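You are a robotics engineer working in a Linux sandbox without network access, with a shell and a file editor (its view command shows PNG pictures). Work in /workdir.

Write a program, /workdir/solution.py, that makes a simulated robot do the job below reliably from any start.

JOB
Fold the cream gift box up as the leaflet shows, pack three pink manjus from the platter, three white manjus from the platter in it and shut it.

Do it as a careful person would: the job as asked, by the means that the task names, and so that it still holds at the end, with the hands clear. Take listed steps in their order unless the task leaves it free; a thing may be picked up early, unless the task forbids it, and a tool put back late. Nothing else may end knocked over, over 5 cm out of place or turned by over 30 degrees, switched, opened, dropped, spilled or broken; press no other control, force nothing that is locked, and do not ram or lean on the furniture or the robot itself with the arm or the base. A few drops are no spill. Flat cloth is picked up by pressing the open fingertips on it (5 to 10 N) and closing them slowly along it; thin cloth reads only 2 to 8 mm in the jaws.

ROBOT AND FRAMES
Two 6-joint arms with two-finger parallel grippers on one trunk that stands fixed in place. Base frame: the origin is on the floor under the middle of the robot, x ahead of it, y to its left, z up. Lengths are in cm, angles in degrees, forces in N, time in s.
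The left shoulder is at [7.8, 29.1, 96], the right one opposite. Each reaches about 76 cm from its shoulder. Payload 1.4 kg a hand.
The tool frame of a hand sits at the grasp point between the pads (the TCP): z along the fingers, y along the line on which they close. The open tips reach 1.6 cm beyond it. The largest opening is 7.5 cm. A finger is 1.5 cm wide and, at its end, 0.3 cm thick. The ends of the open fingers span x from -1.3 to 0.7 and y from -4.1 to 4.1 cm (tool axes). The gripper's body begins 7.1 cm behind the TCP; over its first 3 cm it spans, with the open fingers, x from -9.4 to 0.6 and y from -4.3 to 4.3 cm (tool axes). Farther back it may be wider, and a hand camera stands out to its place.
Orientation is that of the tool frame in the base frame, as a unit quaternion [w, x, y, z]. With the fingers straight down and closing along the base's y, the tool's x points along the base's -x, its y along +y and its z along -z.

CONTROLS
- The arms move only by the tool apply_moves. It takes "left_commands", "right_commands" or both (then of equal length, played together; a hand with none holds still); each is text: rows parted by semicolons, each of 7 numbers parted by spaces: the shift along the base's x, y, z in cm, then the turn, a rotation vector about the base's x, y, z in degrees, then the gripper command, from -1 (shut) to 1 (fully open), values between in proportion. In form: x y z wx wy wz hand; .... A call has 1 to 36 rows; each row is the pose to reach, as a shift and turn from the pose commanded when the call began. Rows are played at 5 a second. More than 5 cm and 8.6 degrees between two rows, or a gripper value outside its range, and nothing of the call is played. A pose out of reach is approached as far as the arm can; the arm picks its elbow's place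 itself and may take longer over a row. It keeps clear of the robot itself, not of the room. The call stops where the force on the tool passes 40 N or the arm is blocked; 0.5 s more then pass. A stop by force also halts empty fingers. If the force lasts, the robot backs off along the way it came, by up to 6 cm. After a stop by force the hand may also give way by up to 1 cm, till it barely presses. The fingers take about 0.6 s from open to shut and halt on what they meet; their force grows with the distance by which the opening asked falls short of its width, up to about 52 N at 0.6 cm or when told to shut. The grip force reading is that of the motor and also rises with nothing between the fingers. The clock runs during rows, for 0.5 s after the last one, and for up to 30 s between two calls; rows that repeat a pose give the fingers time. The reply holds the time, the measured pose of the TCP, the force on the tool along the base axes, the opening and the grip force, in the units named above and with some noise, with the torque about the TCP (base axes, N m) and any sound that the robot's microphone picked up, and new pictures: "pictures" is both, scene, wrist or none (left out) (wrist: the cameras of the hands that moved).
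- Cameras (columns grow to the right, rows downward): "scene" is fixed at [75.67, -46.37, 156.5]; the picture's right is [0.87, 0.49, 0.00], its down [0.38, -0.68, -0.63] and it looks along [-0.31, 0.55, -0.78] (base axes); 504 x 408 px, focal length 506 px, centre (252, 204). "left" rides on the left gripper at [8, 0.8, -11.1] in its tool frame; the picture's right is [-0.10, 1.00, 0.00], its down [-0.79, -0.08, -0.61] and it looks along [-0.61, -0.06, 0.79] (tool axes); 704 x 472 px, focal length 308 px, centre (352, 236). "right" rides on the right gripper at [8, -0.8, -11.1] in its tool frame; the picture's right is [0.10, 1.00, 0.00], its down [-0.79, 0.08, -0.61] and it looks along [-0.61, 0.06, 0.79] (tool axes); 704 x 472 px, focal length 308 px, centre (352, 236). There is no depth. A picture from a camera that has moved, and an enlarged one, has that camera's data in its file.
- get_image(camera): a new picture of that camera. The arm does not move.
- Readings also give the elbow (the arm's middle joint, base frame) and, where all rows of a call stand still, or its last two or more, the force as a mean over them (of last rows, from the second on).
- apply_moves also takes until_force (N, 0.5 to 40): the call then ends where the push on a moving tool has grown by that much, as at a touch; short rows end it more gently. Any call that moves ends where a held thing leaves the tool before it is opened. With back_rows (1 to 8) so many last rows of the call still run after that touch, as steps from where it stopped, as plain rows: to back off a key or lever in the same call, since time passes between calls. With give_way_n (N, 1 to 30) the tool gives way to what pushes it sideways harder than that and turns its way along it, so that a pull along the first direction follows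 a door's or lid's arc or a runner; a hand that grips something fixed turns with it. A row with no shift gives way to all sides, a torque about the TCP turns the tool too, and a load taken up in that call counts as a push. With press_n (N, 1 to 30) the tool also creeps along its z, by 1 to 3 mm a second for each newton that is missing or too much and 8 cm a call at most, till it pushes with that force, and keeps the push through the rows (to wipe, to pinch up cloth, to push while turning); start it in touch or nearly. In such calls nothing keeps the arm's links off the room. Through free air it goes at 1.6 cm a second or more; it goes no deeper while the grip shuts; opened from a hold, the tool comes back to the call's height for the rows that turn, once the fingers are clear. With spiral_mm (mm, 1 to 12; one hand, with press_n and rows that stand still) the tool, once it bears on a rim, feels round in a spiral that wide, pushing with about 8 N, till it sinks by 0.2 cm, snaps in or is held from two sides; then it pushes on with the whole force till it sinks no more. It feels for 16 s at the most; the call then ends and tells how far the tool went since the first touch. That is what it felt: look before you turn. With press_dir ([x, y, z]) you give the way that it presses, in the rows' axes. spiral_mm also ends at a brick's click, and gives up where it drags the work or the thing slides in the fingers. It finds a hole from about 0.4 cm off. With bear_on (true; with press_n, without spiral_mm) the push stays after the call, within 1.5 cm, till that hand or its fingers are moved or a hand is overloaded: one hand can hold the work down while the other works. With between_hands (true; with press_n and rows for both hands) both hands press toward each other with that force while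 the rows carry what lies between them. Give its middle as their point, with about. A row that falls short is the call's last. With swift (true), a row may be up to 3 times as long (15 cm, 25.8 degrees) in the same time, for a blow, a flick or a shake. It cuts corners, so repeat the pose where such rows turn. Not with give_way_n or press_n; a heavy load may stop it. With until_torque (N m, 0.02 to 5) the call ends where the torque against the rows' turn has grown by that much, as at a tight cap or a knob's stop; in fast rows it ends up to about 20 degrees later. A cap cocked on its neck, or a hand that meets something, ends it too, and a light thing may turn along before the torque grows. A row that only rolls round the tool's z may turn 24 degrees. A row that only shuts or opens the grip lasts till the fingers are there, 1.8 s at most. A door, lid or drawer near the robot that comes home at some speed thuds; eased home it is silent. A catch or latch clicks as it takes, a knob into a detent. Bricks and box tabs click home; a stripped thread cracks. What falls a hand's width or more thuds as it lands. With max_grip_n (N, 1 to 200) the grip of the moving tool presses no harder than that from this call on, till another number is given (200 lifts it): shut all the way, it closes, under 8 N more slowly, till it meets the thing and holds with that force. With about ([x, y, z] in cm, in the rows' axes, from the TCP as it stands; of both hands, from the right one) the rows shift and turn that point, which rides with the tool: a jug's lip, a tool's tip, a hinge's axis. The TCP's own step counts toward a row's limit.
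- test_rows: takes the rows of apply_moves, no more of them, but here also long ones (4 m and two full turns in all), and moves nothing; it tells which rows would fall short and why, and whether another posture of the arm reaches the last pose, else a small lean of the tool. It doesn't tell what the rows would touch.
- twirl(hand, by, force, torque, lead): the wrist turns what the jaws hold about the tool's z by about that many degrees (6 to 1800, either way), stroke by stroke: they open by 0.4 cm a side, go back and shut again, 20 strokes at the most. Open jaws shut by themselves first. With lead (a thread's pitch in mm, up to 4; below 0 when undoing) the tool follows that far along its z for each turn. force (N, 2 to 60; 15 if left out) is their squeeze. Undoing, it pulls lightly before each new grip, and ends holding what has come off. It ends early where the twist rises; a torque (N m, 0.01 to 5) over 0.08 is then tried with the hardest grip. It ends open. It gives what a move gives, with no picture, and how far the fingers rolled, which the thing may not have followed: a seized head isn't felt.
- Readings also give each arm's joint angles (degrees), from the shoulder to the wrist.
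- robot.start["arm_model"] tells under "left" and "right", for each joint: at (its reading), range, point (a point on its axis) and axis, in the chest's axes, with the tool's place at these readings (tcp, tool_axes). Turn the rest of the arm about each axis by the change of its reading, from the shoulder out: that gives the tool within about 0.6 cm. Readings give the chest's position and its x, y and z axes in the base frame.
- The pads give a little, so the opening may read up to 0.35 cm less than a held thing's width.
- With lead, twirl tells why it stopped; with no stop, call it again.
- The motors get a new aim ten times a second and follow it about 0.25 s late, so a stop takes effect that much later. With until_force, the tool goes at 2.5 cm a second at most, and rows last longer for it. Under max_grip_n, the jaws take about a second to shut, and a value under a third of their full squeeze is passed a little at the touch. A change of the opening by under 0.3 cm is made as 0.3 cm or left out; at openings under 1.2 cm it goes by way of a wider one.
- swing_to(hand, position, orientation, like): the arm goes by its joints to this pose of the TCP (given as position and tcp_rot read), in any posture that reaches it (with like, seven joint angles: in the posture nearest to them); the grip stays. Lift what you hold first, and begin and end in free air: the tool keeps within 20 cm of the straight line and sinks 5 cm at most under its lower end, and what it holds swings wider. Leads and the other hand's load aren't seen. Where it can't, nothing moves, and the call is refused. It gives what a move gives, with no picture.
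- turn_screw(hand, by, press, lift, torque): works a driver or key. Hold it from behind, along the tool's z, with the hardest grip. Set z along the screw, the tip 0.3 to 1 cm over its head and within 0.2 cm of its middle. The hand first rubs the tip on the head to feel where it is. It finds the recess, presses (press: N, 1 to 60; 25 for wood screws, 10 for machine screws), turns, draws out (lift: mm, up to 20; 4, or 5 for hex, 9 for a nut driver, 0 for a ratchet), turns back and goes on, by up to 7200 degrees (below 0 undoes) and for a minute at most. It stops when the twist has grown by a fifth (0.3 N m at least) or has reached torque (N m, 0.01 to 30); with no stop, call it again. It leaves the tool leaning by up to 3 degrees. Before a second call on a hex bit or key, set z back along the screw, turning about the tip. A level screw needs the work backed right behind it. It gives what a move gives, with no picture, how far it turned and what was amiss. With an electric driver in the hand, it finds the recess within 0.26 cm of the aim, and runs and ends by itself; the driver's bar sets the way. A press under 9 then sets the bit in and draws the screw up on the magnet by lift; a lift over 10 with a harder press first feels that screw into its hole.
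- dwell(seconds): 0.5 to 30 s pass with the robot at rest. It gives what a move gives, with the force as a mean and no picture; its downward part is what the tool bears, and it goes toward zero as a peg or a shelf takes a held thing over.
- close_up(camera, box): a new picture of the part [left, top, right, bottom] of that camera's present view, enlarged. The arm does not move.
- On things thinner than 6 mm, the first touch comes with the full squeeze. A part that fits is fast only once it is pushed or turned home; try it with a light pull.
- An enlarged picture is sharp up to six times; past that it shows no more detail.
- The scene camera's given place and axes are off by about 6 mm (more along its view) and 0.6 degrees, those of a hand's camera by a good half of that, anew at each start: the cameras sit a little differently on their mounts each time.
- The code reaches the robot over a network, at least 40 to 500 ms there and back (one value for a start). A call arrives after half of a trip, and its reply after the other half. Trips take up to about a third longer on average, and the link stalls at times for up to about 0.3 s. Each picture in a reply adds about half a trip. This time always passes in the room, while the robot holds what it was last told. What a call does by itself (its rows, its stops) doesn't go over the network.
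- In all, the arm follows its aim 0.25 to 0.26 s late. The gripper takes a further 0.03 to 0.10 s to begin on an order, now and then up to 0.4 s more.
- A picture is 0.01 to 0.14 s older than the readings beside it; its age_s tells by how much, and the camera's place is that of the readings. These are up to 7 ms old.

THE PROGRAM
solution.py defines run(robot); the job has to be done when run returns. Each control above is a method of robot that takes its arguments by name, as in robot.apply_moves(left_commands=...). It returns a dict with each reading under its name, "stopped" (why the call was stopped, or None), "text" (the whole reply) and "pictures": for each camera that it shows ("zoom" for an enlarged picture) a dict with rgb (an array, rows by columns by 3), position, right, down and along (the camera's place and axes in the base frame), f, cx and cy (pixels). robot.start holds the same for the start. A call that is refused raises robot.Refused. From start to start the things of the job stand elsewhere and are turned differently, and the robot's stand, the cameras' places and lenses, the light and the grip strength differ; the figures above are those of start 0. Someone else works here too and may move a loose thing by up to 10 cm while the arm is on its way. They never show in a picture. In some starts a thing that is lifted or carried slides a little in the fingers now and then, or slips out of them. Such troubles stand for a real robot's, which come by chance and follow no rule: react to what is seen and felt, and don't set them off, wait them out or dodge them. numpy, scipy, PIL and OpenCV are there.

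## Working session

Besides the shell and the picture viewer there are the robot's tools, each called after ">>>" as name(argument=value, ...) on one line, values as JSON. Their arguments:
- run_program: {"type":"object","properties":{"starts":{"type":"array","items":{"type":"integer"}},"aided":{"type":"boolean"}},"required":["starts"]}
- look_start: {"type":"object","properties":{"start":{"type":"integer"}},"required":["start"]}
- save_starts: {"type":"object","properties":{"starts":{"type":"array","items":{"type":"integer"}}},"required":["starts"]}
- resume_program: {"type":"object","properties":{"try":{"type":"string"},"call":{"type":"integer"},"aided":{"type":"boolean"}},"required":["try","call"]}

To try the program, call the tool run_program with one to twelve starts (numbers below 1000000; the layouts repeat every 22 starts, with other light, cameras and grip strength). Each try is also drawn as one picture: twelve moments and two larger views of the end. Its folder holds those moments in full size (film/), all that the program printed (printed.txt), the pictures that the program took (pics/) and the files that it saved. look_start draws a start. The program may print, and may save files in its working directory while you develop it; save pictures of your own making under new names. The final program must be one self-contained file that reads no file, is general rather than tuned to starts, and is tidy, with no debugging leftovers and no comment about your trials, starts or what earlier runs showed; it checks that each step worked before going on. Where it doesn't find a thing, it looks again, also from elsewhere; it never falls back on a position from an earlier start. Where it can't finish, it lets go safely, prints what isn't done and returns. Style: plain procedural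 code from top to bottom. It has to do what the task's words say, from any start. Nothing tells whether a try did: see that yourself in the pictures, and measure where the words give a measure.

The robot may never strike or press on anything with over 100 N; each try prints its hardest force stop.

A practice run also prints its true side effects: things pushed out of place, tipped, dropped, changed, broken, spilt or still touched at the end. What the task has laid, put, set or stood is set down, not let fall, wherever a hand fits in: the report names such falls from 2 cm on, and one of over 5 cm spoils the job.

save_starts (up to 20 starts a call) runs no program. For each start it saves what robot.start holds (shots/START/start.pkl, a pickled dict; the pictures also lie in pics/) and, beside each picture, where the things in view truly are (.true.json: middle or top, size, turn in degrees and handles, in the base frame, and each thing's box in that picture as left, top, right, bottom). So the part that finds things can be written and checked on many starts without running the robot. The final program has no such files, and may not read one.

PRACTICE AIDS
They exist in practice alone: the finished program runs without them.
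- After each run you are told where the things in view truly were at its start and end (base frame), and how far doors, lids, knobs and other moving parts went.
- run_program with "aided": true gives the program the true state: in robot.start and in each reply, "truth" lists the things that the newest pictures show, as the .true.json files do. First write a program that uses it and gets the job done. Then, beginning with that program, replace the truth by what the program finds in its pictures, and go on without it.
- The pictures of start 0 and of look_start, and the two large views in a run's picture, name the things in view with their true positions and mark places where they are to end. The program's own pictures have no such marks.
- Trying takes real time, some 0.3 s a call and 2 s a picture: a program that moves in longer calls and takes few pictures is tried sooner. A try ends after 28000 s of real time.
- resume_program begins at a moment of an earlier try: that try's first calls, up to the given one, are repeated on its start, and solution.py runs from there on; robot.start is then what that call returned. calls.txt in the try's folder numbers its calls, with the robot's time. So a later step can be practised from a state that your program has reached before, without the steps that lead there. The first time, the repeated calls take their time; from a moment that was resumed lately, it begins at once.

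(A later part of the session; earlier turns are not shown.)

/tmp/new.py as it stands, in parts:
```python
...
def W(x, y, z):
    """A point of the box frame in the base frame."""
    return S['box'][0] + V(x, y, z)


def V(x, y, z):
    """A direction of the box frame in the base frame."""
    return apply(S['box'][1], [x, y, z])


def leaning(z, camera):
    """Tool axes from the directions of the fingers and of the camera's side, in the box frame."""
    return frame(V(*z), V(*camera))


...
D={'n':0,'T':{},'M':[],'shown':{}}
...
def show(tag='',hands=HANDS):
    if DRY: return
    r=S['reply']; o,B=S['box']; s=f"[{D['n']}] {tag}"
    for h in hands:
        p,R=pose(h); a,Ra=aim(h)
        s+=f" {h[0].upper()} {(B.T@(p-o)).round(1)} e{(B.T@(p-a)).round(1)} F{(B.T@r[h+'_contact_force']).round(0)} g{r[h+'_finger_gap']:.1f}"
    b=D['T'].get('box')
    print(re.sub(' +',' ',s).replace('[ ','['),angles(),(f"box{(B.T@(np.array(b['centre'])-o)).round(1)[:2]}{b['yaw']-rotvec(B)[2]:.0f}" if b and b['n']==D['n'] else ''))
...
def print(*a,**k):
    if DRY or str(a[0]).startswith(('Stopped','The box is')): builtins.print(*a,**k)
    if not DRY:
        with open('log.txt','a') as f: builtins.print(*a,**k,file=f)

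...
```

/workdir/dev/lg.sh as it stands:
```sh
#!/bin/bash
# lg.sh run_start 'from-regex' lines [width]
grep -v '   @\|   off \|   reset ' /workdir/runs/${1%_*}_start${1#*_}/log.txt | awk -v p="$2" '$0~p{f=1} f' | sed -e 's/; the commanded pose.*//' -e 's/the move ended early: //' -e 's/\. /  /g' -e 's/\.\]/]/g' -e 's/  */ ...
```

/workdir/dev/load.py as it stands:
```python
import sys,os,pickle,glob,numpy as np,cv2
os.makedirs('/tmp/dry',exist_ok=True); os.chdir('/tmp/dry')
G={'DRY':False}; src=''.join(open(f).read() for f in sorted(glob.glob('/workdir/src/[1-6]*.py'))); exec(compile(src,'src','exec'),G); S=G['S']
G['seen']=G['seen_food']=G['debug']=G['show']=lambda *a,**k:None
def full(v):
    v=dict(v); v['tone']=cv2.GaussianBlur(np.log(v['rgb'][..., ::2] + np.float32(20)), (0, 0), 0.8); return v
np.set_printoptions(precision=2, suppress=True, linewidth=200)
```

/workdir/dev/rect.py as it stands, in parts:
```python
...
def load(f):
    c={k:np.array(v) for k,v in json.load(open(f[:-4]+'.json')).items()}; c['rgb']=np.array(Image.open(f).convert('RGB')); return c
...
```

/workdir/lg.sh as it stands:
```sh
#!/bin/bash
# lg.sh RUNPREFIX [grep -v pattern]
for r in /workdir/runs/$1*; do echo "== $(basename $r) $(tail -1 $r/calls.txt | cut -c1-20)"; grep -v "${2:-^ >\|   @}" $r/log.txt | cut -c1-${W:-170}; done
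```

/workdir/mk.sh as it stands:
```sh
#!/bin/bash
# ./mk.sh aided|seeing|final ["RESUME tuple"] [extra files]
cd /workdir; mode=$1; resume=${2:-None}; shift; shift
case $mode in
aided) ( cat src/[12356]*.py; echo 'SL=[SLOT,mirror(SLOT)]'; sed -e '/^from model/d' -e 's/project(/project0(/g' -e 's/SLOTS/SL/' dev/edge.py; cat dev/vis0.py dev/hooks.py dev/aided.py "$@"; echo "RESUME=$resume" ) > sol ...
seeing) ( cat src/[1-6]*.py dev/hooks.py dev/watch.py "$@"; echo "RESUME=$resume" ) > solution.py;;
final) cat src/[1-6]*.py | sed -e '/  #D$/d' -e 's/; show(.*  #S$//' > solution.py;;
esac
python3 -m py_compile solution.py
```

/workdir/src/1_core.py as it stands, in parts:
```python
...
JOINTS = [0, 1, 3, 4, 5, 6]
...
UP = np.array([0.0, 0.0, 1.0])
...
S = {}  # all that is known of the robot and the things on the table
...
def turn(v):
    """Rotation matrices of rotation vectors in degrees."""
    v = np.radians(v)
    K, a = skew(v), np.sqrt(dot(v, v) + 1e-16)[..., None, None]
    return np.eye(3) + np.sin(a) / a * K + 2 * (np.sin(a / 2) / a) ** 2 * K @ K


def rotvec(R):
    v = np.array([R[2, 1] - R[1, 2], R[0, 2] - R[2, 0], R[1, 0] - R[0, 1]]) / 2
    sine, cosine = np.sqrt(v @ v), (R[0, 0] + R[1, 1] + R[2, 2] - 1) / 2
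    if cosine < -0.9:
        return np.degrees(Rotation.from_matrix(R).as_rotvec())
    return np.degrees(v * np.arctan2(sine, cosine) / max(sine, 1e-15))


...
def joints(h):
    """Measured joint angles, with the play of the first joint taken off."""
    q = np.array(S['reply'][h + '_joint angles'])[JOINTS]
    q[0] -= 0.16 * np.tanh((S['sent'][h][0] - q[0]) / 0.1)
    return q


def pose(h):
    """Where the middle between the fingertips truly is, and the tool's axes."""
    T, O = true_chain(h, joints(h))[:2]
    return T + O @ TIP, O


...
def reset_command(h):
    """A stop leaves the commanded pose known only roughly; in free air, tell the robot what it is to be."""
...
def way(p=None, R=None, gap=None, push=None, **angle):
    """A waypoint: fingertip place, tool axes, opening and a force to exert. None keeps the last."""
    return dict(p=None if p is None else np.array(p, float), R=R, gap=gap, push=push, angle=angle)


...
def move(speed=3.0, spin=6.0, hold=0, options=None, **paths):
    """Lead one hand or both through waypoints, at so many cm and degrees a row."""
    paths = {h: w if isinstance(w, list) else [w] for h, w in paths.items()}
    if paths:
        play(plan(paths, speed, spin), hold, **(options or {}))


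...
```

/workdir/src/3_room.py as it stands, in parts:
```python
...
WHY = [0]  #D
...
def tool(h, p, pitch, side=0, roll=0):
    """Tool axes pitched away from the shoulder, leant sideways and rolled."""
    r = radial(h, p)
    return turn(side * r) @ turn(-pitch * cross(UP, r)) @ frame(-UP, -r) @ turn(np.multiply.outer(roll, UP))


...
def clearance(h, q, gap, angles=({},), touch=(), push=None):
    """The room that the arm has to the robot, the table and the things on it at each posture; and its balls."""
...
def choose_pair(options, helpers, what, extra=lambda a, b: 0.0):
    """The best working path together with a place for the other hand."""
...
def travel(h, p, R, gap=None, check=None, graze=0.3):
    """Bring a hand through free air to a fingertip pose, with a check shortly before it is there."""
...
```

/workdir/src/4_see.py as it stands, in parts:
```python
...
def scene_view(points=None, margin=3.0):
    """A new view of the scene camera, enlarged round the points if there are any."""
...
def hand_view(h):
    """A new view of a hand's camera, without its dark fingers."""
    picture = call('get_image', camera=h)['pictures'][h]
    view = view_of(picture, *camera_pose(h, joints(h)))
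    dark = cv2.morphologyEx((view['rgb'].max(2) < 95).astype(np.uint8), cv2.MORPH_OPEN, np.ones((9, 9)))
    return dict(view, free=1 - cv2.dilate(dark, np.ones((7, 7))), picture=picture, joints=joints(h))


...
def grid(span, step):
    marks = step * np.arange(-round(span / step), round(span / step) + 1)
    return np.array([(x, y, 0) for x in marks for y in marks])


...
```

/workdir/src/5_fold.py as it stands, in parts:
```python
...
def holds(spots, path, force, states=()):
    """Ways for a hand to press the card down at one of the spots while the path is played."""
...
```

```bash
cd /workdir; dev/lg.sh 082_31 'tuck flap' 30; echo;  dev/lg.sh 082_35 'shut the lid' 70 170
```

```text
 > fold the tuck flap l c0.0 lf7.0 p[0 29 3] z[-0 -0.1] r c0.7 lbe1.2 p[-3 18 0] z[-0.1 0.4] ap1.2
 # 265 stopped in row 14 (right hand): the arm was blocked (hand on something outside)
Trying to fold the tuck flap: stopped in row 14 (right hand): the arm was blocked (hand on something outside)
 = [273] look u9.3 v26.1 -45 q0.83 e[-0 -0.2] 1 lf-2
 > fold the tuck flap l c0.1 lf7.0 p[3 29 3] z[-0 -0.1] r c1.1 lbe1.2 p[0 18 0] z[-0.1 0.4] ap1.0
 # 279 stopped in row 16 (right hand): the arm was blocked (hand on something outside)
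Trying to fold the tuck flap: stopped in row 16 (right hand): the arm was blocked (hand on something outside)
 = [287] look u9.2 v25.4 -44 q0.82 e[ 0 -0.2] 0 lf-2
 > move the box l c0.0 base2.9 p[10 3 7] z[0 0] 
[293] moved L [10.4 3.2 3.2] e[-0.1 -0.3 -0.2] F[-1 -0 1] g0.2 box[0.9 0.8]0
 = [296] look u9.3 v25.8 -45 q0.82 e[-0 -0.2] 1
 > fold the tuck flap l c1.0 lf7.0 p[6 29 3] z[0.1 -0.1] r c0.8 rbe1.8 p[3 17 0] z[-0.1 0.4] ap0.8
 # 302 stopped in row 16 (right hand): the arm was blocked (hand on something outside)
Trying to fold the tuck flap: stopped in row 16 (right hand): the arm was blocked (hand on something outside)
 = [310] look u9.0 v25.3 -45 q0.81 e[-0 -0.3] 1 lf-2
 > fold the tuck flap l c0.6 lf7.0 p[3 29 3] z[0 -0.1] r c1.0 lbe1.2 p[0 17 0] z[-0.1 0.4] ap0.6
 # 316 stopped in row 16 (right hand): the arm was blocked (hand on something outside)
Trying to fold the tuck flap: stopped in row 16 (right hand): the arm was blocked (hand on something outside)
 # 319 stopped in row 5 (right hand): the arm was blocked (hand on something outside)
While withdrawing: stopped in row 5 (right hand): the arm was blocked (hand on something outside)
 = [325] look u9.0 v25.3 -45 q0.82 e[ 0 -0.3] 1 lf-1
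 > fold the tuck flap l c0.2 lf7.0 p[3 29 3] z[-0 -0.1] r c1.3 lbe1.2 p[-0 17 0] z[-0.1 0.4] ap1.3
 # 331 stopped in row 16 (right hand): the arm was blocked (hand on something outside)
Trying to fold the tuck flap: stopped in row 16 (right hand): the arm was blocked (hand on something outside)
 # 334 stopped in row 5 (right hand): the arm was blocked (hand on something outside)
While withdrawing: stopped in row 5 (right hand): the arm was blocked (hand on something outside)
 = [340] look u8.9 v25.3 -45 q0.82 e[-0 -0.2] 1 lf-1
Stopped: could not fold the tuck flap Not done: fold the back wall, the wings and the flap; pack the pink manjus; pack the white manjus; shut the box.

 > shut the lid l c1.0 lf2.3 p[-0 28 10] z[0.5 -0.2] r c0.9 robot0.4 p[0 -10 7] z[-0.2 0.6] ap0.5
[524] seat R [-0.1 -7.6 3.9] e[-0.1 -0.2 -0.8] F[-0 1 8] g1.8 box[1.2 0.6]0
[540] lid L [-0.2 5.6 6.4] e[-0.2 0.7 0.2] F[-0 3 1] g7.4 bw=90 l=57 box[1.3 0.2]0
[543] tuck L [-0.2 4.7 6.7] e[-0.2 -0.4 0.5] F[1 5 2] g7.4 R [0.1 -5.8 8.1] e[0.1 -0.1 -0.6] F[0 -3 0] g0.0 l=51 lf=109 box[ 1.2 -0.9]0
[544] in L [-0.3 4.4 6 ] e[-0.3 -0.3 0.5] F[1 6 7] g7.4 R [0.1 -6.8 5 ] e[0.1 -0.5 -1.1] F[1 -2 -2] g0.0 l=65 lf=106 box[ 1.2 -0.9]0
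[549] press L [-0.6 4 4.8] e[-0.6 -0.5 0.1] F[1 2 13] g7.5 l=86 box[ 1.3 -1.2]0
 = [554] look u19.5 v30.0 -46 q0.76 e[-0.1 -0.1] -0 bw51 l52 rlw92 lf52
 > move the box l c2.0 manjus0.6 p[10 -5 7] z[-0 0.3] 
[560] moved L [10.4 -2.2 3.4] e[-0.3 -0.2 -0 ] F[-0 -3 -0] g0.2 rbe=88 box[1.2 2.3]1
 = [563] look u19.5 v31.6 -45 q0.77 e[-0 -0.1] 0
 > shut the lid l c1.1 rbe0.9 p[3 13 15] z[0.3 -0.5] r c1.0 robot0.2 p[3 -10 7] z[0 0.6] ap0.5
[568] seat R [2.6 -7.8 4.4] e[-0.4 -0.4 -0.3] F[-1 -5 15] g1.8 box[1.2 0.8]0
Trying to shut the lid: the lid sticks
 = [583] look u19.5 v31.8 -45 q0.79 e[-0.1 -0.1] 0 bw51 l53 lf47/52
 > shut the lid l c0.7 manjus2.7 p[-0 13 15] z[0.3 -0.5] r c1.0 robot0.4 p[0 -10 7] z[-0.2 0.6] ap-0.1
[588] seat R [-0.1 -8 4.5] e[-0.1 -0.6 -0.2] F[3 -6 17] g1.8 rbe=91 box[1.1 0.7]0
Trying to shut the lid: the lid sticks
 = [603] look u19.5 v31.9 -45 q0.77 e[-0 -0.1] 0 bw51 l52 lf52
 > shut the lid l c1.0 rbe1.0 p[3 13 15] z[0.3 -0.5] r c0.9 robot0.4 p[3 -10 7] z[0 0.6] ap0.5
[608] seat R [2.6 -8 4.3] e[-0.4 -0.6 -0.4] F[-1 -6 15] g1.8 box[1.2 0.7]0
Trying to shut the lid: the lid sticks
 = [623] look u19.5 v31.9 -45 q0.78 e[-0 -0.1] 0 bw52 l53 lf47/52
 > shut the lid l c0.7 rbe1.0 p[3 13 15] z[0.3 -0.5] r c1.5 robot0.7 p[3 -10 7] z[-0.2 0.7] ap0.7
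[628] seat R [2.7 -7.7 4.3] e[-0.3 -0.4 -0.4] F[-1 -6 13] g1.9 box[1.1 0.9]0
Trying to shut the lid: the lid sticks
 = [643] look u19.5 v32.3 -45 q0.78 e[-0.1 -0.1] -0 bw52 l52 lf52
Stopped: could not shut the lid Not done: shut the box.
```

```bash
cd /workdir; ls runs/082_start31 | grep -v '^v_\|^state_\|^f_' | head; ls runs/082_start31/film; sed -n '262,268p' runs/082_start31/calls.txt | cut -c1-200; ls runs/082_start31/pics | tail -8; grep -c . runs/082_start31/printed.txt
```

```text
cal_41.pkl
calls.txt
film
film.png
log.txt
pics
printed.txt
solution.py
00_0s.png
01_26s.png
02_65s.png
03_97s.png
04_146s.png
05_213s.png
06_306s.png
07_431s.png
08_601s.png
09_702s.png
10_836s.png
11_950s.png
262 754.0 s apply_moves
263 754.2 s close_up
264 755.2 s apply_moves
265 759.2 s apply_moves
266 760.9 s apply_moves
267 761.9 s swing_to
268 763.7 s apply_moves
375_zoom.json
375_zoom.png
378_zoom.json
378_zoom.png
390_zoom.json
390_zoom.png
391_zoom.json
391_zoom.png
1
```

```bash
cd /workdir; dev/lg.sh 082_30 'crease the back' 200 | awk '/> pack/{n++} n>=5' | grep -v ' down \| grip ' | head -40; echo; dev/lg.sh 082_43 'crease the back' 200 | awk '/> pack/{n++} n>=2' | grep -v ' down \| grip ' | head -40
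```

```text
 > pack r c0.5 manjus3.7 p[38 6 7] z[0.3 0.6] r c0.5 manjus0.3 p[-6 4 7] z[-0.1 0.6] 
 food 419 right [0.2] [7]
[430] set R [-6.1 3.9 1.1] e[0.1 0 -0 ] F[-0 0 1] g4.5 box[-0.5 -0.5]-0
 food 433 right [0.1] [6]
 = [435] look u19.3 v31.8 -45 q0.86 e[-0 -0.1] -0
 > move the platter r c-0.9 table1.4 p[43 6 4] z[0.4 0.6] 
[438] pushed R [37.3 6 0.2] e[-0.4 0 -0.1] F[3 1 2] g0.0 box[-0.5 -0.4]-0
 = [441] look u19.3 v31.8 -45 q0.85 e[-0 -0.1] -0
 = [444] look u19.2 v31.8 -45 q0.86 e[-0 -0.1] -0
Trying to pack a white manju: no room to move the platter
 = [446] look u19.2 v31.8 -45 q0.85 e[-0 -0.1] -0
 > move the box l c0.3 manjus1.4 p[10 0 7] z[0 0] 
[452] moved L [10.4 -0.2 3.1] e[-0.5 -0.3 -0.3] F[-3 0 0] g0.2 box[-0.4 -0.4]-0
 = [455] look u19.4 v31.8 -44 q0.87 e[-0 -0] -1
Trying to pack a white manju: no room to move the platter
 = [457] look u19.4 v31.8 -44 q0.85 e[-0 -0] -1
Trying to pack a white manju: no room to move the platter
 = [459] look u19.4 v31.8 -44 q0.85 e[-0 -0] -1
Trying to pack a white manju: no room to move the platter
 = [461] look u19.4 v31.8 -44 q0.86 e[-0 -0] -1
Trying to pack a white manju: no room to move the platter
 = [463] look u19.4 v31.8 -44 q0.85 e[-0 -0] -1
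Trying to pack a white manju: no room to move the platter
 = [465] look u19.4 v31.8 -44 q0.85 e[-0 -0] -1
Stopped: could not pack a white manju Not done: pack the white manjus; shut the box.

 > pack l c0.5 rlw0.8 p[16 10 7] z[0.6 0 ] l c0.8 rs0.4 p[6 -3 7] z[0.3 -0.5] 
 food 397 left [0.3] [7]
[406] set L [6.1 -3.3 1 ] e[-0.3 -0.2 -0.2] F[-0 1 3] g4.5 box[0.6 0.5]0
 food 409 left [0.3] [6]
 = [411] look u18.2 v32.2 -45 q0.78 e[ 0.1 -0.2] 0
 > pack l c0.3 rlw1.1 p[15 18 7] z[0.3 0.1] l c0.3 manjus0.8 p[0 3 7] z[0.3 0.2] 
 food 415 left [] []
Trying to pack a pink manju: the manju is not where it was
 = [421] look u18.2 v32.2 -45 q0.77 e[ 0.1 -0.2] 0
 > pack l c0.6 rlw1.1 p[15 18 7] z[0.3 0.1] l c0.5 manjus0.8 p[0 3 7] z[0.3 0.2] 
 food 425 left [] []
Trying to pack a pink manju: the manju is not where it was
 = [431] look u18.2 v32.2 -45 q0.78 e[ 0.1 -0.2] 0
 > move the box l c0.0 base2.9 p[-10 3 7] z[0 0] 
[437] moved L [-9.8 2.6 3.2] e[-0.5 -0.1 -0.2] F[-2 1 0] g0.2 llw=93 box[0.7 0.4]0
 = [440] look u18.6 v32.2 -45 q0.82 e[ 0.1 -0.2] 1
 > pack l c0.6 rlw1.7 p[15 17 7] z[0.3 -0 ] l c0.4 manjus0.8 p[0 3 7] z[0.3 0.2] 
 food 444 left [] []
Trying to pack a pink manju: the manju is not where it was
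 = [450] look u18.6 v32.2 -45 q0.81 e[ 0.1 -0.2] 1
 > pack l c0.4 rlw0.9 p[15 17 7] z[0.3 0.1] l c0.6 manjus0.9 p[0 3 7] z[0.3 -0.2] 
 food 454 left [] []
Trying to pack a pink manju: the manju is not where it was
 = [460] look u18.6 v32.2 -45 q0.81 e[ 0.1 -0.2] 1
 > pack l c0.5 rlw1.0 p[15 17 7] z[0.3 0.1] l c0.7 manjus0.8 p[0 3 7] z[0.3 0.2] 
 food 464 left [] []
Trying to pack a pink manju: the manju is not where it was
 = [470] look u18.6 v32.2 -45 q0.81 e[ 0.1 -0.2] 1
 > pack l c1.1 rlw0.9 p[15 17 7] z[0.3 0.1] l c0.4 manjus0.8 p[0 3 7] z[0.3 0.2] 
 food 474 left [] []
Trying to pack a pink manju: the manju is not where it was
 = [480] look u18.6 v32.2 -45 q0.81 e[ 0.1 -0.2] 1
 > pack l c0.8 rlw1.0 p[15 17 7] z[0.3 0.1] l c0.7 manjus0.7 p[0 3 7] z[0.3 0 ] 
 food 484 left [] []
Trying to pack a pink manju: the manju is not where it was
 = [490] look u18.6 v32.2 -45 q0.81 e[ 0.1 -0.2] 1
Stopped: could not pack a pink manju Not done: pack the pink manjus; pack the white manjus; shut the box.
```

```bash
cd /workdir; cat > /tmp/q.py <<'E'
exec(open('/workdir/dev/load.py').read())
import json
ims=[]
for n in (415,444):
    d=pickle.load(open(f'/workdir/runs/082_start43/f_{n}.pkl','rb')); ims.append(cv2.resize(d['view']['rgb'].astype(np.uint8),(528,354)))
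a=np.hstack(ims)
b=[cv2.resize(cv2.imread(f'/workdir/runs/082_start31/film/{f}')[...,::-1],(528,400)) for f in ('10_836s.png','11_950s.png')]
cv2.imwrite('/tmp/o.png',np.vstack([a,np.hstack(b)])[...,::-1])
E
python3 /tmp/q.py
```

```text
(no output)
```

View /tmp/o.png

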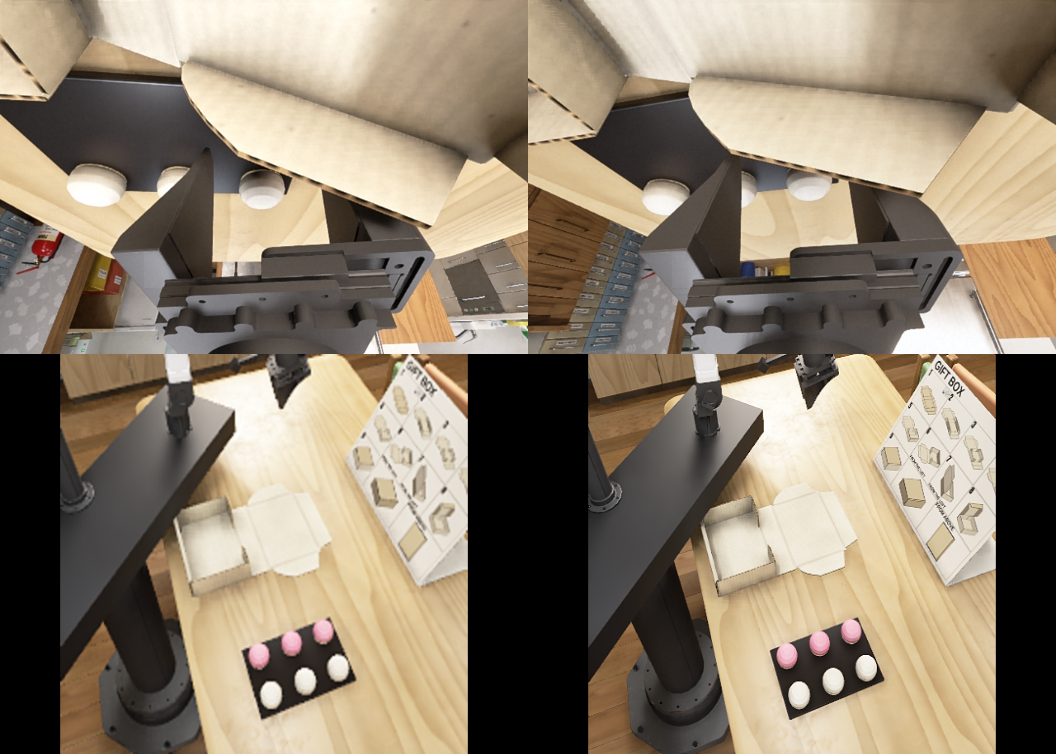

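```bash
cd /workdir; ls runs/082_start31/state_* | sed 's/.*_//' | sort -n | tr '\n' ' '; cat > dev/x_block.py <<'E'

def work(a,b,*x,**k): raise Done()
def take_places(options, spots, what, force, extra=in_line, states=()):
    a, b = choose_pair(options, holds(spots, options[0][2], force, states), what, extra)
    h, w = b['hand'], b['path'][0]
    def rd(tag):
        print(tag,'dq',(S['sent'][h]-np.array(S['reply'][h+'_joint angles'])[JOINTS]).round(0),'rot',(S['box'][1].T@rotvec(pose(h)[1]@w['R'].T)).round(0),'room %.1f'%clearance(h,joints(h)[None],0.0,touch=('table',))[0][0],WHY[0][1],end=' '); show('',[h])
    for k,steps in enumerate(([0.3,0.55,0.8,1,1.2],[1],[1])):
        travel(h, w['p'] - 2.5 * w['R'][:, 2], w['R'], 0.0)
        move(speed=0.7, **{h: way(w['p'])}); rd('touch')
        for f in steps:
            try: move(speed=0.7, **{h: way(w['p'], push=f*w['push']*([1,1,1] if k<2 else [2,2,1]))}); rd(f)
            except Stop as t: rd('STOP'); break
            if f in (0.55,1) and k==0: cv2.imwrite('pic_%d.png'%D['n'],scene_view(w['p']+grid(14,14)+[0,0,4],2)['rgb'].astype(np.uint8)[...,::-1])
        move(**{h:way(push=np.zeros(3))}); move(**{h:way(w['p']+8*UP,w['R'])}); reset_command(h)
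    raise Done()
class Done(Exception): pass
_run=run
def run(robot):
    try: _run(robot)
    except Done: pass
E
grep -n '   @' runs/082_start31/log.txt | sed -n '20,26p'; grep -n 'tuck flap l' runs/082_start31/log.txt | head -1
```

```text
46.pkl 63.pkl 72.pkl 89.pkl 106.pkl 123.pkl 140.pkl 157.pkl 166.pkl 183.pkl 197.pkl 215.pkl 251.pkl 260.pkl 274.pkl 288.pkl 297.pkl 311.pkl 326.pkl 341.pkl 147:   @ 341 cpu 108 wall 1230
91: > fold the tuck flap l c0.0 lf7.0 p[0. 29. 3.] z[-0. -0.1] r c0.7 lbe1.2 p[-3. 18. 0.] z[-0.1 0.4] ap1.2
```

```bash
cd /workdir; ./mk.sh seeing "('082_start31',260,2)" dev/x_block.py
```

```text
(no output)
```

>>> resume_program(try="082_start31", call=260, aided=true)

```text
start 31: the program ran to its end; ended at 780 s after 20 calls; force stops 0; side effects: none; picture: runs/083_start31/film.png
truly, at the start (base frame, cm): cream gift box middle [37.3, 16.7, 72.1], turned -44.0 degrees; pink manju middle [48.6, -6.6, 74.2], turned -45.0 degrees; cream gift box inside top [37.4, 16.8, 72.3], turned -44.0 degrees; pink manju middle [59.6, 4.5, 74.2], turned -45.0 degrees; pink manju middle [54.1, -1.1, 74.2], turned -45.0 degrees; white manju middle [59.8, -6.7, 74.2], turned -45.0 degrees; white manju middle [65.3, -1.2, 74.2], turned -45.0 degrees; white manju middle [54.2, -12.2, 74.2], turned -45.0 degrees; cream gift box left front ear middle [21.0, 18.1, 72.1], turned to -0.0 degrees (shut 90.0, open 0.0); cream gift box front wall middle [30.2, 9.3, 72.1], turned to -0.0 degrees (shut 90.0, open 0.0); cream gift box left side middle [28.1, 25.5, 72.1], turned to 0.0 degrees (shut 90.0, open 0.0); cream gift box wall top middle [28.2, 7.2, 72.1], turned to -0.0 degrees (shut 90.0, open 0.0); cream gift box inner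 wall middle [26.2, 5.2, 72.1], turned to -0.0 degrees (shut 90.0, open 0.0); cream gift box left back ear middle [35.2, 32.8, 72.1], turned to 0.0 degrees (shut 90.0, open 0.0); cream gift box back wall middle [44.4, 24.1, 72.1], turned to -0.0 degrees (shut 90.0, open 0.0); cream gift box right front ear middle [39.3, 0.5, 72.1], turned to -0.0 degrees (shut 90.0, open 0.0)
truly, at the end (base frame, cm): cream gift box middle [26.3, 11.9, 72.2], turned -44.0 degrees; pink manju middle [48.6, -6.6, 74.2], turned -45.0 degrees; cream gift box inside top [26.4, 12.0, 72.3], turned -44.0 degrees; pink manju middle [59.6, 4.5, 74.2], turned -45.0 degrees; pink manju middle [54.1, -1.1, 74.2], turned -45.0 degrees; white manju middle [59.8, -6.7, 74.2], turned -45.0 degrees; white manju middle [65.3, -1.2, 74.2], turned -45.0 degrees; white manju middle [54.2, -12.2, 74.2], turned -45.0 degrees; cream gift box lid middle [40.2, 26.2, 72.1], turned to 0.1 degrees (shut 90.0, open 0.0); cream gift box back wall middle [33.4, 19.2, 72.2], turned to -0.1 degrees (shut 90.0, open 0.0); cream gift box left back ear middle [26.1, 22.3, 74.7], turned to 90.7 degrees (shut 90.0, open 0.0); cream gift box left lid wing middle [32.1, 34.5, 72.2], turned to 0.1 degrees (shut 90.0, open 0.0); cream gift box right back ear middle [36.5, 12.0, 74.7], turned to 91.2 degrees (shut 90.0, open 0.0); cream gift box lid flap middle [46.6, 32.8, 72.2], turned to 0.0 degrees (shut 90.0, open 0.0); cream gift box right lid wing middle [48.7, 18.3, 72.2], turned to 0.3 degrees (shut 90.0, open 0.0); cream gift box left side middle [19.0, 19.0, 74.7], turned to 89.2 degrees (shut 90.0, open 0.0)
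truly, parts that move: cream gift box left front ear turns from 90 (shut) to 0 (open) degrees: -0 at the start, -12.6 to 149.2 on the way, 89.6 at the end; cream gift box front wall turns from 90 (shut) to 0 (open) degrees: -0 at the start, -0.3 to 90.6 on the way, 89.4 at the end; cream gift box left side turns from 90 (shut) to 0 (open) degrees: 0 at the start, 0 to 140.7 on the way, 89.2 at the end; cream gift box wall top turns from 90 (shut) to 0 (open) degrees: -0 at the start, -0 to 89.3 on the way, 87.6 at the end; cream gift box inner wall turns from 90 (shut) to 0 (open) degrees: -0 at the start, -0 to 125.3 on the way, 91.6 at the end; cream gift box left back ear turns from 90 (shut) to 0 (open) degrees: 0 at the start, -12.6 to 153.3 on the way, 90.7 at the end; cream gift box back wall turns from 90 (shut) to 0 (open) degrees: -0 at the start, -1 to 0.1 on the way, -0.1 at the end; cream gift box right front ear turns from 90 (shut) to 0 (open) degrees: -0 at the start, -14.2 to 148.1 on the way, 89.6 at the end
```

```bash
cd /workdir; cat runs/083_start31/log.txt | sed -e 's/; the commanded.*//' -e 's/  */ /g' | cut -c1-170; ls runs/083_start31/*.png
```

```text
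 > fold the tuck flap l c0.0 lf7.0 p[0. 29. 3.] z[-0. -0.1] r c0.7 lbe1.2 p[-3. 18. 0.] z[-0.1 0.4] ap1.2
touch dq [-0. 1. -0. 1. -0. -0.] rot [ 0. -0. 0.] room 1.1 lbe [263] R [-3.2 17.5 0.2] e[-0.2 0. -0.1] F[2. -5. 1.] g0.0 ls=89 lbe=91 rbe=91 box[0.8 0.4]1
0.3 dq [-0. 2. 2. 4. -1. 0.] rot [-1. 0. 0.] room 0.8 lbe [264] R [-3.4 17.2 -0.2] e[-0.4 -0.3 -0.5] F[-2. 3. 7.] g0.0 box[0.8 0.4]1
 # 265 stopped in row 3 (right hand): the arm was blocked (hand on something outside)
STOP dq [0. 0. 0. 0. 0. 0.] rot [0. 0. 0.] room 1.0 lbe [265] R [-3.3 17.6 0.1] e[0. 0. 0.] F[0. -2. 0.] g0.0 box[0.8 0.5]1
 off right [0.45 0.23 0.37]
 reset right [0.31 0.5 1.34]
touch dq [-0. 2. -3. 2. 0. -0.] rot [ 0. -0. -0.] room 1.1 lbe [270] R [-3.1 17.3 0.3] e[-0.1 -0.2 -0. ] F[1. -5. 0.] g0.0 box[0.8 0.5]1
 # 271 stopped in row 10 (right hand): the arm was blocked (hand on something outside)
STOP dq [0. 0. 0. 0. 0. 0.] rot [-0. 0. 0.] room 1.0 lbe [271] R [-3.5 17.3 0. ] e[0. 0. 0.] F[2. -6. 2.] g0.0 box[0.8 0.5]1
 off right [0.87 0.87 2.55]
 reset right [-0.01 0.35 0.42]
touch dq [ 0. 1. -1. 1. -0. 0.] rot [ 0. -0. -0.] room 1.0 lbe [276] R [-2.9 17.6 0.2] e[0.1 0.1 -0.1] F[1. -5. 0.] g0.0 box[0.8 0.5]1
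 # 277 stopped in row 10 (right hand): the arm was blocked (hand on something outside)
STOP dq [0. 0. 0. 0. 0. 0.] rot [1. 0. 0.] room 1.0 lbe [277] R [-3.4 17.6 0.3] e[0. 0. 0.] F[3. -5. 2.] g0.0 box[0.8 0.7]1
 off right [0.94 0.39 1.21]
 reset right [0.28 0.16 0.76]
runs/083_start31/film.png
```

```bash
cd /workdir; cat > dev/x_block.py <<'E'

def work(a,b,*x,**k): raise Done()
def take_places(options, spots, what, force, extra=in_line, states=()):
    a, b = choose_pair(options, holds(spots, options[0][2], force, states), what, extra)
    h, w0 = b['hand'], b['path'][0]
    print('R',(S['box'][1].T@w0['R']).round(2).T.tolist(),'push',S['box'][1].T@w0['push'],'cal',S['cal'][h][:21].round(2))
    def rd(tag):
        print(tag,'dq',(S['sent'][h]-np.array(S['reply'][h+'_joint angles'])[JOINTS]).round(0),'room %.1f'%clearance(h,joints(h)[None],0.0,touch=('table',))[0][0],WHY[0][1],end=' '); show('',[h])
    for pitch in (45,35,25):
        try: travel('left',W(-15,10,6),leaning((np.tan(np.radians(pitch)),0,-1),(-1,0,0)),7.5); break
        except Trouble as t: print(t)
    for k,(dy,dR) in enumerate(((0,0),(2.5,0),(0,8),(5,0))):
        w=dict(w0,p=w0['p']+V(0,dy,0),R=turn(-dR*V(1,0,0))@w0['R'])
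        try: travel(h, w['p'] - 2.5 * w['R'][:, 2], w['R'], 0.0)
        except Trouble as t: print(t); continue
        move(speed=0.7, **{h: way(w['p'])}); rd('touch %s %s'%(dy,dR))
        for f in (0.3,0.55,1):
            try: move(speed=0.7, **{h: way(w['p'], push=f*w['push'])}); rd(f)
            except Stop as t: rd('STOP'); break
            if k==0 and f==0.3:
                cv2.imwrite('pic_s.png',scene_view(W(0,10,5)+grid(12,12),2)['rgb'].astype(np.uint8)[...,::-1])
                cv2.imwrite('pic_l.png',hand_view('left')['rgb'].astype(np.uint8)[...,::-1])
        move(**{h:way(push=np.zeros(3))}); move(**{h:way(w['p']+8*UP,w['R'])}); reset_command(h)
    raise Done()
class Done(Exception): pass
_run=run
def run(robot):
    try: _run(robot)
    except Done: pass
E
./mk.sh seeing "('082_start31',260,2)" dev/x_block.py
```

```text
(no output)
```

>>> resume_program(try="082_start31", call=260, aided=true)

```text
start 31: the program ran to its end; ended at 761 s after 5 calls; force stops 0; side effects: none; picture: runs/084_start31/film.png
truly, at the start (base frame, cm): cream gift box middle [37.3, 16.7, 72.1], turned -44.0 degrees; pink manju middle [48.6, -6.6, 74.2], turned -45.0 degrees; cream gift box inside top [37.4, 16.8, 72.3], turned -44.0 degrees; pink manju middle [59.6, 4.5, 74.2], turned -45.0 degrees; pink manju middle [54.1, -1.1, 74.2], turned -45.0 degrees; white manju middle [59.8, -6.7, 74.2], turned -45.0 degrees; white manju middle [65.3, -1.2, 74.2], turned -45.0 degrees; white manju middle [54.2, -12.2, 74.2], turned -45.0 degrees; cream gift box left front ear middle [21.0, 18.1, 72.1], turned to -0.0 degrees (shut 90.0, open 0.0); cream gift box front wall middle [30.2, 9.3, 72.1], turned to -0.0 degrees (shut 90.0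, open 0.0); cream gift box left side middle [28.1, 25.5, 72.1], turned to 0.0 degrees (shut 90.0, open 0.0); cream gift box wall top middle [28.2, 7.2, 72.1], turned to -0.0 degrees (shut 90.0, open 0.0); cream gift box inner wall middle [26.2, 5.2, 72.1], turned to -0.0 degrees (shut 90.0, open 0.0); cream gift box left back ear middle [35.2, 32.8, 72.1], turned to 0.0 degrees (shut 90.0, open 0.0); cream gift box back wall middle [44.4, 24.1, 72.1], turned to -0.0 degrees (shut 90.0, open 0.0); cream gift box right front ear middle [39.3, 0.5, 72.1], turned to -0.0 degrees (shut 90.0, open 0.0)
truly, at the end (base frame, cm): cream gift box middle [25.9, 12.1, 72.2], turned -44.0 degrees; pink manju middle [48.6, -6.6, 74.2], turned -45.0 degrees; cream gift box inside top [26.0, 12.2, 72.3], turned -44.0 degrees; pink manju middle [59.6, 4.5, 74.2], turned -45.0 degrees; pink manju middle [54.1, -1.1, 74.2], turned -45.0 degrees; white manju middle [59.8, -6.7, 74.2], turned -45.0 degrees; white manju middle [65.3, -1.2, 74.2], turned -45.0 degrees; white manju middle [54.2, -12.2, 74.2], turned -45.0 degrees; cream gift box back wall middle [33.0, 19.5, 72.2], turned to -0.2 degrees (shut 90.0, open 0.0); cream gift box lid middle [39.6, 26.5, 72.1], turned to 0.1 degrees (shut 90.0, open 0.0); cream gift box left back ear middle [25.6, 22.4, 74.8], turned to 90.7 degrees (shut 90.0, open 0.0); cream gift box left lid wing middle [31.4, 34.8, 72.2], turned to 0.1 degrees (shut 90.0, open 0.0); cream gift box right back ear middle [36.2, 12.3, 74.7], turned to 91.2 degrees (shut 90.0, open 0.0); cream gift box left side middle [18.5, 19.1, 74.7], turned to 89.2 degrees (shut 90.0, open 0.0); cream gift box right lid wing middle [48.3, 18.7, 72.2], turned to 0.3 degrees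 (shut 90.0, open 0.0); cream gift box lid flap middle [46.0, 33.2, 72.2], turned to 0.0 degrees (shut 90.0, open 0.0)
truly, parts that move: cream gift box left front ear turns from 90 (shut) to 0 (open) degrees: -0 at the start, -0 to -0 on the way, -0 at the end; cream gift box front wall turns from 90 (shut) to 0 (open) degrees: -0 at the start, -0 to 89.4 on the way, 89.4 at the end; cream gift box left side turns from 90 (shut) to 0 (open) degrees: 0 at the start, 0 to 89.2 on the way, 89.2 at the end; cream gift box wall top turns from 90 (shut) to 0 (open) degrees: -0 at the start, -0 to 87.6 on the way, 87.6 at the end; cream gift box inner wall turns from 90 (shut) to 0 (open) degrees: -0 at the start, -0 to -0 on the way, -0 at the end; cream gift box left back ear turns from 90 (shut) to 0 (open) degrees: 0 at the start, 0 to 90.7 on the way, 90.7 at the end; cream gift box back wall turns from 90 (shut) to 0 (open) degrees: -0 at the start, -0.3 to -0 on the way, -0.2 at the end; cream gift box right front ear turns from 90 (shut) to 0 (open) degrees: -0 at the start, -0 to -0 on the way, -0 at the end
```

```bash
cd /workdir; r=$(ls -d runs/08[4-9]_start31 | tail -1); cat $r/log.txt | grep -v ' off \| reset ' | sed -e 's/; the commanded.*//' -e 's/  */ /g' -e 's/ box\[.*//' | cut -c1-260; python3 -c "
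import cv2,numpy as np
a=cv2.imread('$r/pic_s.png'); b=cv2.imread('$r/pic_l.png'); a=cv2.resize(a,(int(a.shape[1]*472/a.shape[0]),472)); cv2.imwrite('/tmp/o.png',np.hstack([a,b]))"
```

```text
 > fold the tuck flap l c0.0 lf7.0 p[0. 29. 3.] z[-0. -0.1] r c0.7 lbe1.2 p[-3. 18. 0.] z[-0.1 0.4] ap1.2
R [[0.95, 0.3, -0.0], [0.27, -0.86, -0.42], [-0.13, 0.4, -0.91]] push [ -0.38 1.21 -19. ] cal [-0.87 1.55 -2.18 7.77 -1.62 1.48 0. 0.05 -0.02 0.58 0.44 0. 0.09 -1.3 0.41 1.64 -0.41 0.07 0.14 -0.05 0.06]
 # 261 left hand out of reach, approached as far as the arm can: row 16 (row 16: the arm would meet the robot's body; short by 2.7 cm and 2.0 degrees)
 # 261 stopped in row 16 (left hand): the arm was blocked (arm near the robot's body)
the move ended early: stopped in row 16 (left hand): the arm was blocked (arm near the robot's body)
 # 262 left hand out of reach, approached as far as the arm can: row 1 (row 1: the arm would meet the robot's body; short by 1.4 cm and 3.0 degrees)
the move ended early: out of reach
 # 263 left hand out of reach, approached as far as the arm can: row 7 (row 7: the arm would meet the robot's body; short by 1.8 cm and 0.0 degrees)
the move ended early: out of reach
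 # 265 right hand out of reach, approached as far as the arm can: row 5 (row 5: the arm would meet the other arm; short by 1.2 cm and 3.0 degrees)
the move ended early: out of reach
the right hand cannot reach [36.8 27.3 74.6]
the right hand cannot reach [35.3 25.8 74.7]
the right hand cannot reach [38.6 29.1 74.6][ WARN:0@0.008] global loadsave.cpp:275 findDecoder imread_('runs/084_start31/pic_s.png'): can't open/read file: check file path/integrity
[ WARN:0@0.009] global loadsave.cpp:275 findDecoder imread_('runs/084_start31/pic_l.png'): can't open/read file: check file path/integrity
Traceback (most recent call last):
  File "<string>", line 3, in <module>
    a=cv2.imread('runs/084_start31/pic_s.png'); b=cv2.imread('runs/084_start31/pic_l.png'); a=cv2.resize(a,(int(a.shape[1]*472/a.shape[0]),472)); cv2.imwrite('/tmp/o.png',np.hstack([a,b]))
                                                                                                                ^^^^^^^
AttributeError: 'NoneType' object has no attribute 'shape'
```

View /tmp/o.png

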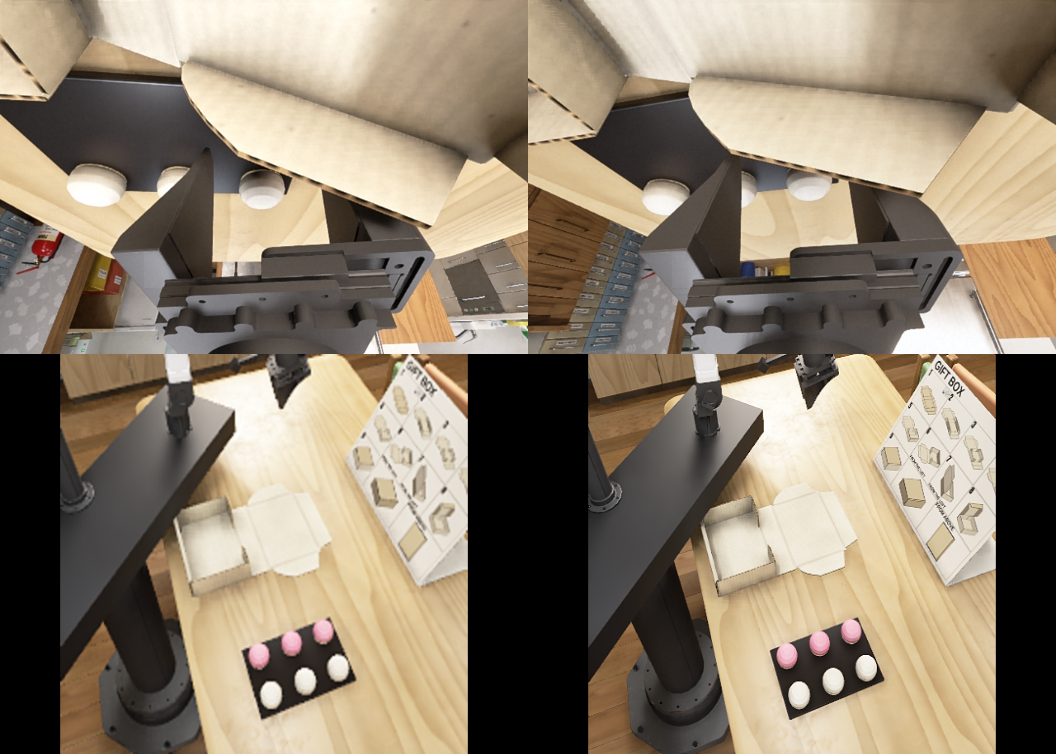

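```bash
cd /workdir; python3 - <<'E'
s=open('dev/x_block.py').read()
i=s.index("    for pitch in (45"); j=s.index("    for k,(dy")
s=s[:i]+s[j:]
s=s.replace("                cv2.imwrite('pic_l.png',hand_view('left')['rgb'].astype(np.uint8)[...,::-1])\n","")
s=s.replace("((0,0),(2.5,0),(0,8),(5,0))","((0,0,25,90),(2.5,0,25,90),(0,0,25,0),(0,0,35,0),(2,0,35,0),(2,0,35,90),(0,0,45,0))").replace("(dy,dR) in","(dy,dR,pitch,roll) in")
s=s.replace("R=turn(-dR*V(1,0,0))@w0['R'])","R=w0['R'] if k<2 else tool(h,w0['p'],pitch,0,roll))").replace("rd('touch %s %s'%(dy,dR))","rd('touch %s %s %s'%(dy,pitch,roll))").replace("(0.3,0.55,1)","(0.3,1)")
open('dev/x_block.py','w').write(s)
E
./mk.sh seeing "('082_start31',260,2)" dev/x_block.py; rm -f /tmp/o.png
```

```text
(no output)
```

>>> resume_program(try="082_start31", call=260, aided=true)

```text
start 31: the program ran to its end; ended at 1029 s after 142 calls; force stops 0; side effects: none; picture: runs/085_start31/film.png
truly, at the start (base frame, cm): cream gift box middle [37.3, 16.7, 72.1], turned -44.0 degrees; pink manju middle [48.6, -6.6, 74.2], turned -45.0 degrees; cream gift box inside top [37.4, 16.8, 72.3], turned -44.0 degrees; pink manju middle [59.6, 4.5, 74.2], turned -45.0 degrees; pink manju middle [54.1, -1.1, 74.2], turned -45.0 degrees; white manju middle [59.8, -6.7, 74.2], turned -45.0 degrees; white manju middle [65.3, -1.2, 74.2], turned -45.0 degrees; white manju middle [54.2, -12.2, 74.2], turned -45.0 degrees; cream gift box left front ear middle [21.0, 18.1, 72.1], turned to -0.0 degrees (shut 90.0, open 0.0); cream gift box front wall middle [30.2, 9.3, 72.1], turned to -0.0 degrees (shut 90.0, open 0.0); cream gift box left side middle [28.1, 25.5, 72.1], turned to 0.0 degrees (shut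 90.0, open 0.0); cream gift box wall top middle [28.2, 7.2, 72.1], turned to -0.0 degrees (shut 90.0, open 0.0); cream gift box inner wall middle [26.2, 5.2, 72.1], turned to -0.0 degrees (shut 90.0, open 0.0); cream gift box left back ear middle [35.2, 32.8, 72.1], turned to 0.0 degrees (shut 90.0, open 0.0); cream gift box back wall middle [44.4, 24.1, 72.1], turned to -0.0 degrees (shut 90.0, open 0.0); cream gift box right front ear middle [39.3, 0.5, 72.1], turned to -0.0 degrees (shut 90.0, open 0.0)
truly, at the end (base frame, cm): cream gift box middle [26.5, 12.2, 72.2], turned -44.0 degrees; pink manju middle [48.6, -6.6, 74.2], turned -45.0 degrees; cream gift box inside top [26.6, 12.3, 72.3], turned -44.0 degrees; pink manju middle [59.6, 4.5, 74.2], turned -45.0 degrees; pink manju middle [54.1, -1.1, 74.2], turned -45.0 degrees; white manju middle [59.8, -6.7, 74.2], turned -45.0 degrees; white manju middle [65.3, -1.2, 74.2], turned -45.0 degrees; white manju middle [54.2, -12.2, 74.2], turned -45.0 degrees; cream gift box left lid wing middle [32.2, 34.9, 72.2], turned to 0.1 degrees (shut 90.0, open 0.0); cream gift box left back ear middle [26.3, 22.6, 74.7], turned to 90.6 degrees (shut 90.0, open 0.0); cream gift box lid flap middle [46.8, 33.2, 72.2], turned to 0.0 degrees (shut 90.0, open 0.0); cream gift box lid middle [40.3, 26.5, 72.1], turned to 0.0 degrees (shut 90.0, open 0.0); cream gift box left side middle [19.2, 19.3, 74.7], turned to 89.2 degrees (shut 90.0, open 0.0); cream gift box back wall middle [33.6, 19.6, 72.2], turned to -0.0 degrees (shut 90.0, open 0.0); cream gift box right back ear middle [36.8, 12.4, 74.7], turned to 91.2 degrees (shut 90.0, open 0.0); cream gift box right lid wing middle [48.9, 18.7, 72.2], turned to 0.3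 degrees (shut 90.0, open 0.0)
truly, parts that move: cream gift box left front ear turns from 90 (shut) to 0 (open) degrees: -0 at the start, -0 to -0 on the way, -0 at the end; cream gift box front wall turns from 90 (shut) to 0 (open) degrees: -0 at the start, -0 to -0 on the way, -0 at the end; cream gift box left side turns from 90 (shut) to 0 (open) degrees: 0 at the start, 0 to 89.2 on the way, 89.2 at the end; cream gift box wall top turns from 90 (shut) to 0 (open) degrees: -0 at the start, -0 to -0 on the way, -0 at the end; cream gift box inner wall turns from 90 (shut) to 0 (open) degrees: -0 at the start, -0 to -0 on the way, -0 at the end; cream gift box left back ear turns from 90 (shut) to 0 (open) degrees: 0 at the start, 0 to 90.7 on the way, 90.6 at the end; cream gift box back wall turns from 90 (shut) to 0 (open) degrees: -0 at the start, -0.3 to -0 on the way, -0 at the end; cream gift box right front ear turns from 90 (shut) to 0 (open) degrees: -0 at the start, -0 to -0 on the way, -0 at the end
Stopped: could not fold the tuck flap. Not done: fold the back wall, the wings and the flap; pack the pink manjus; pack the white manjus; shut the box.
```

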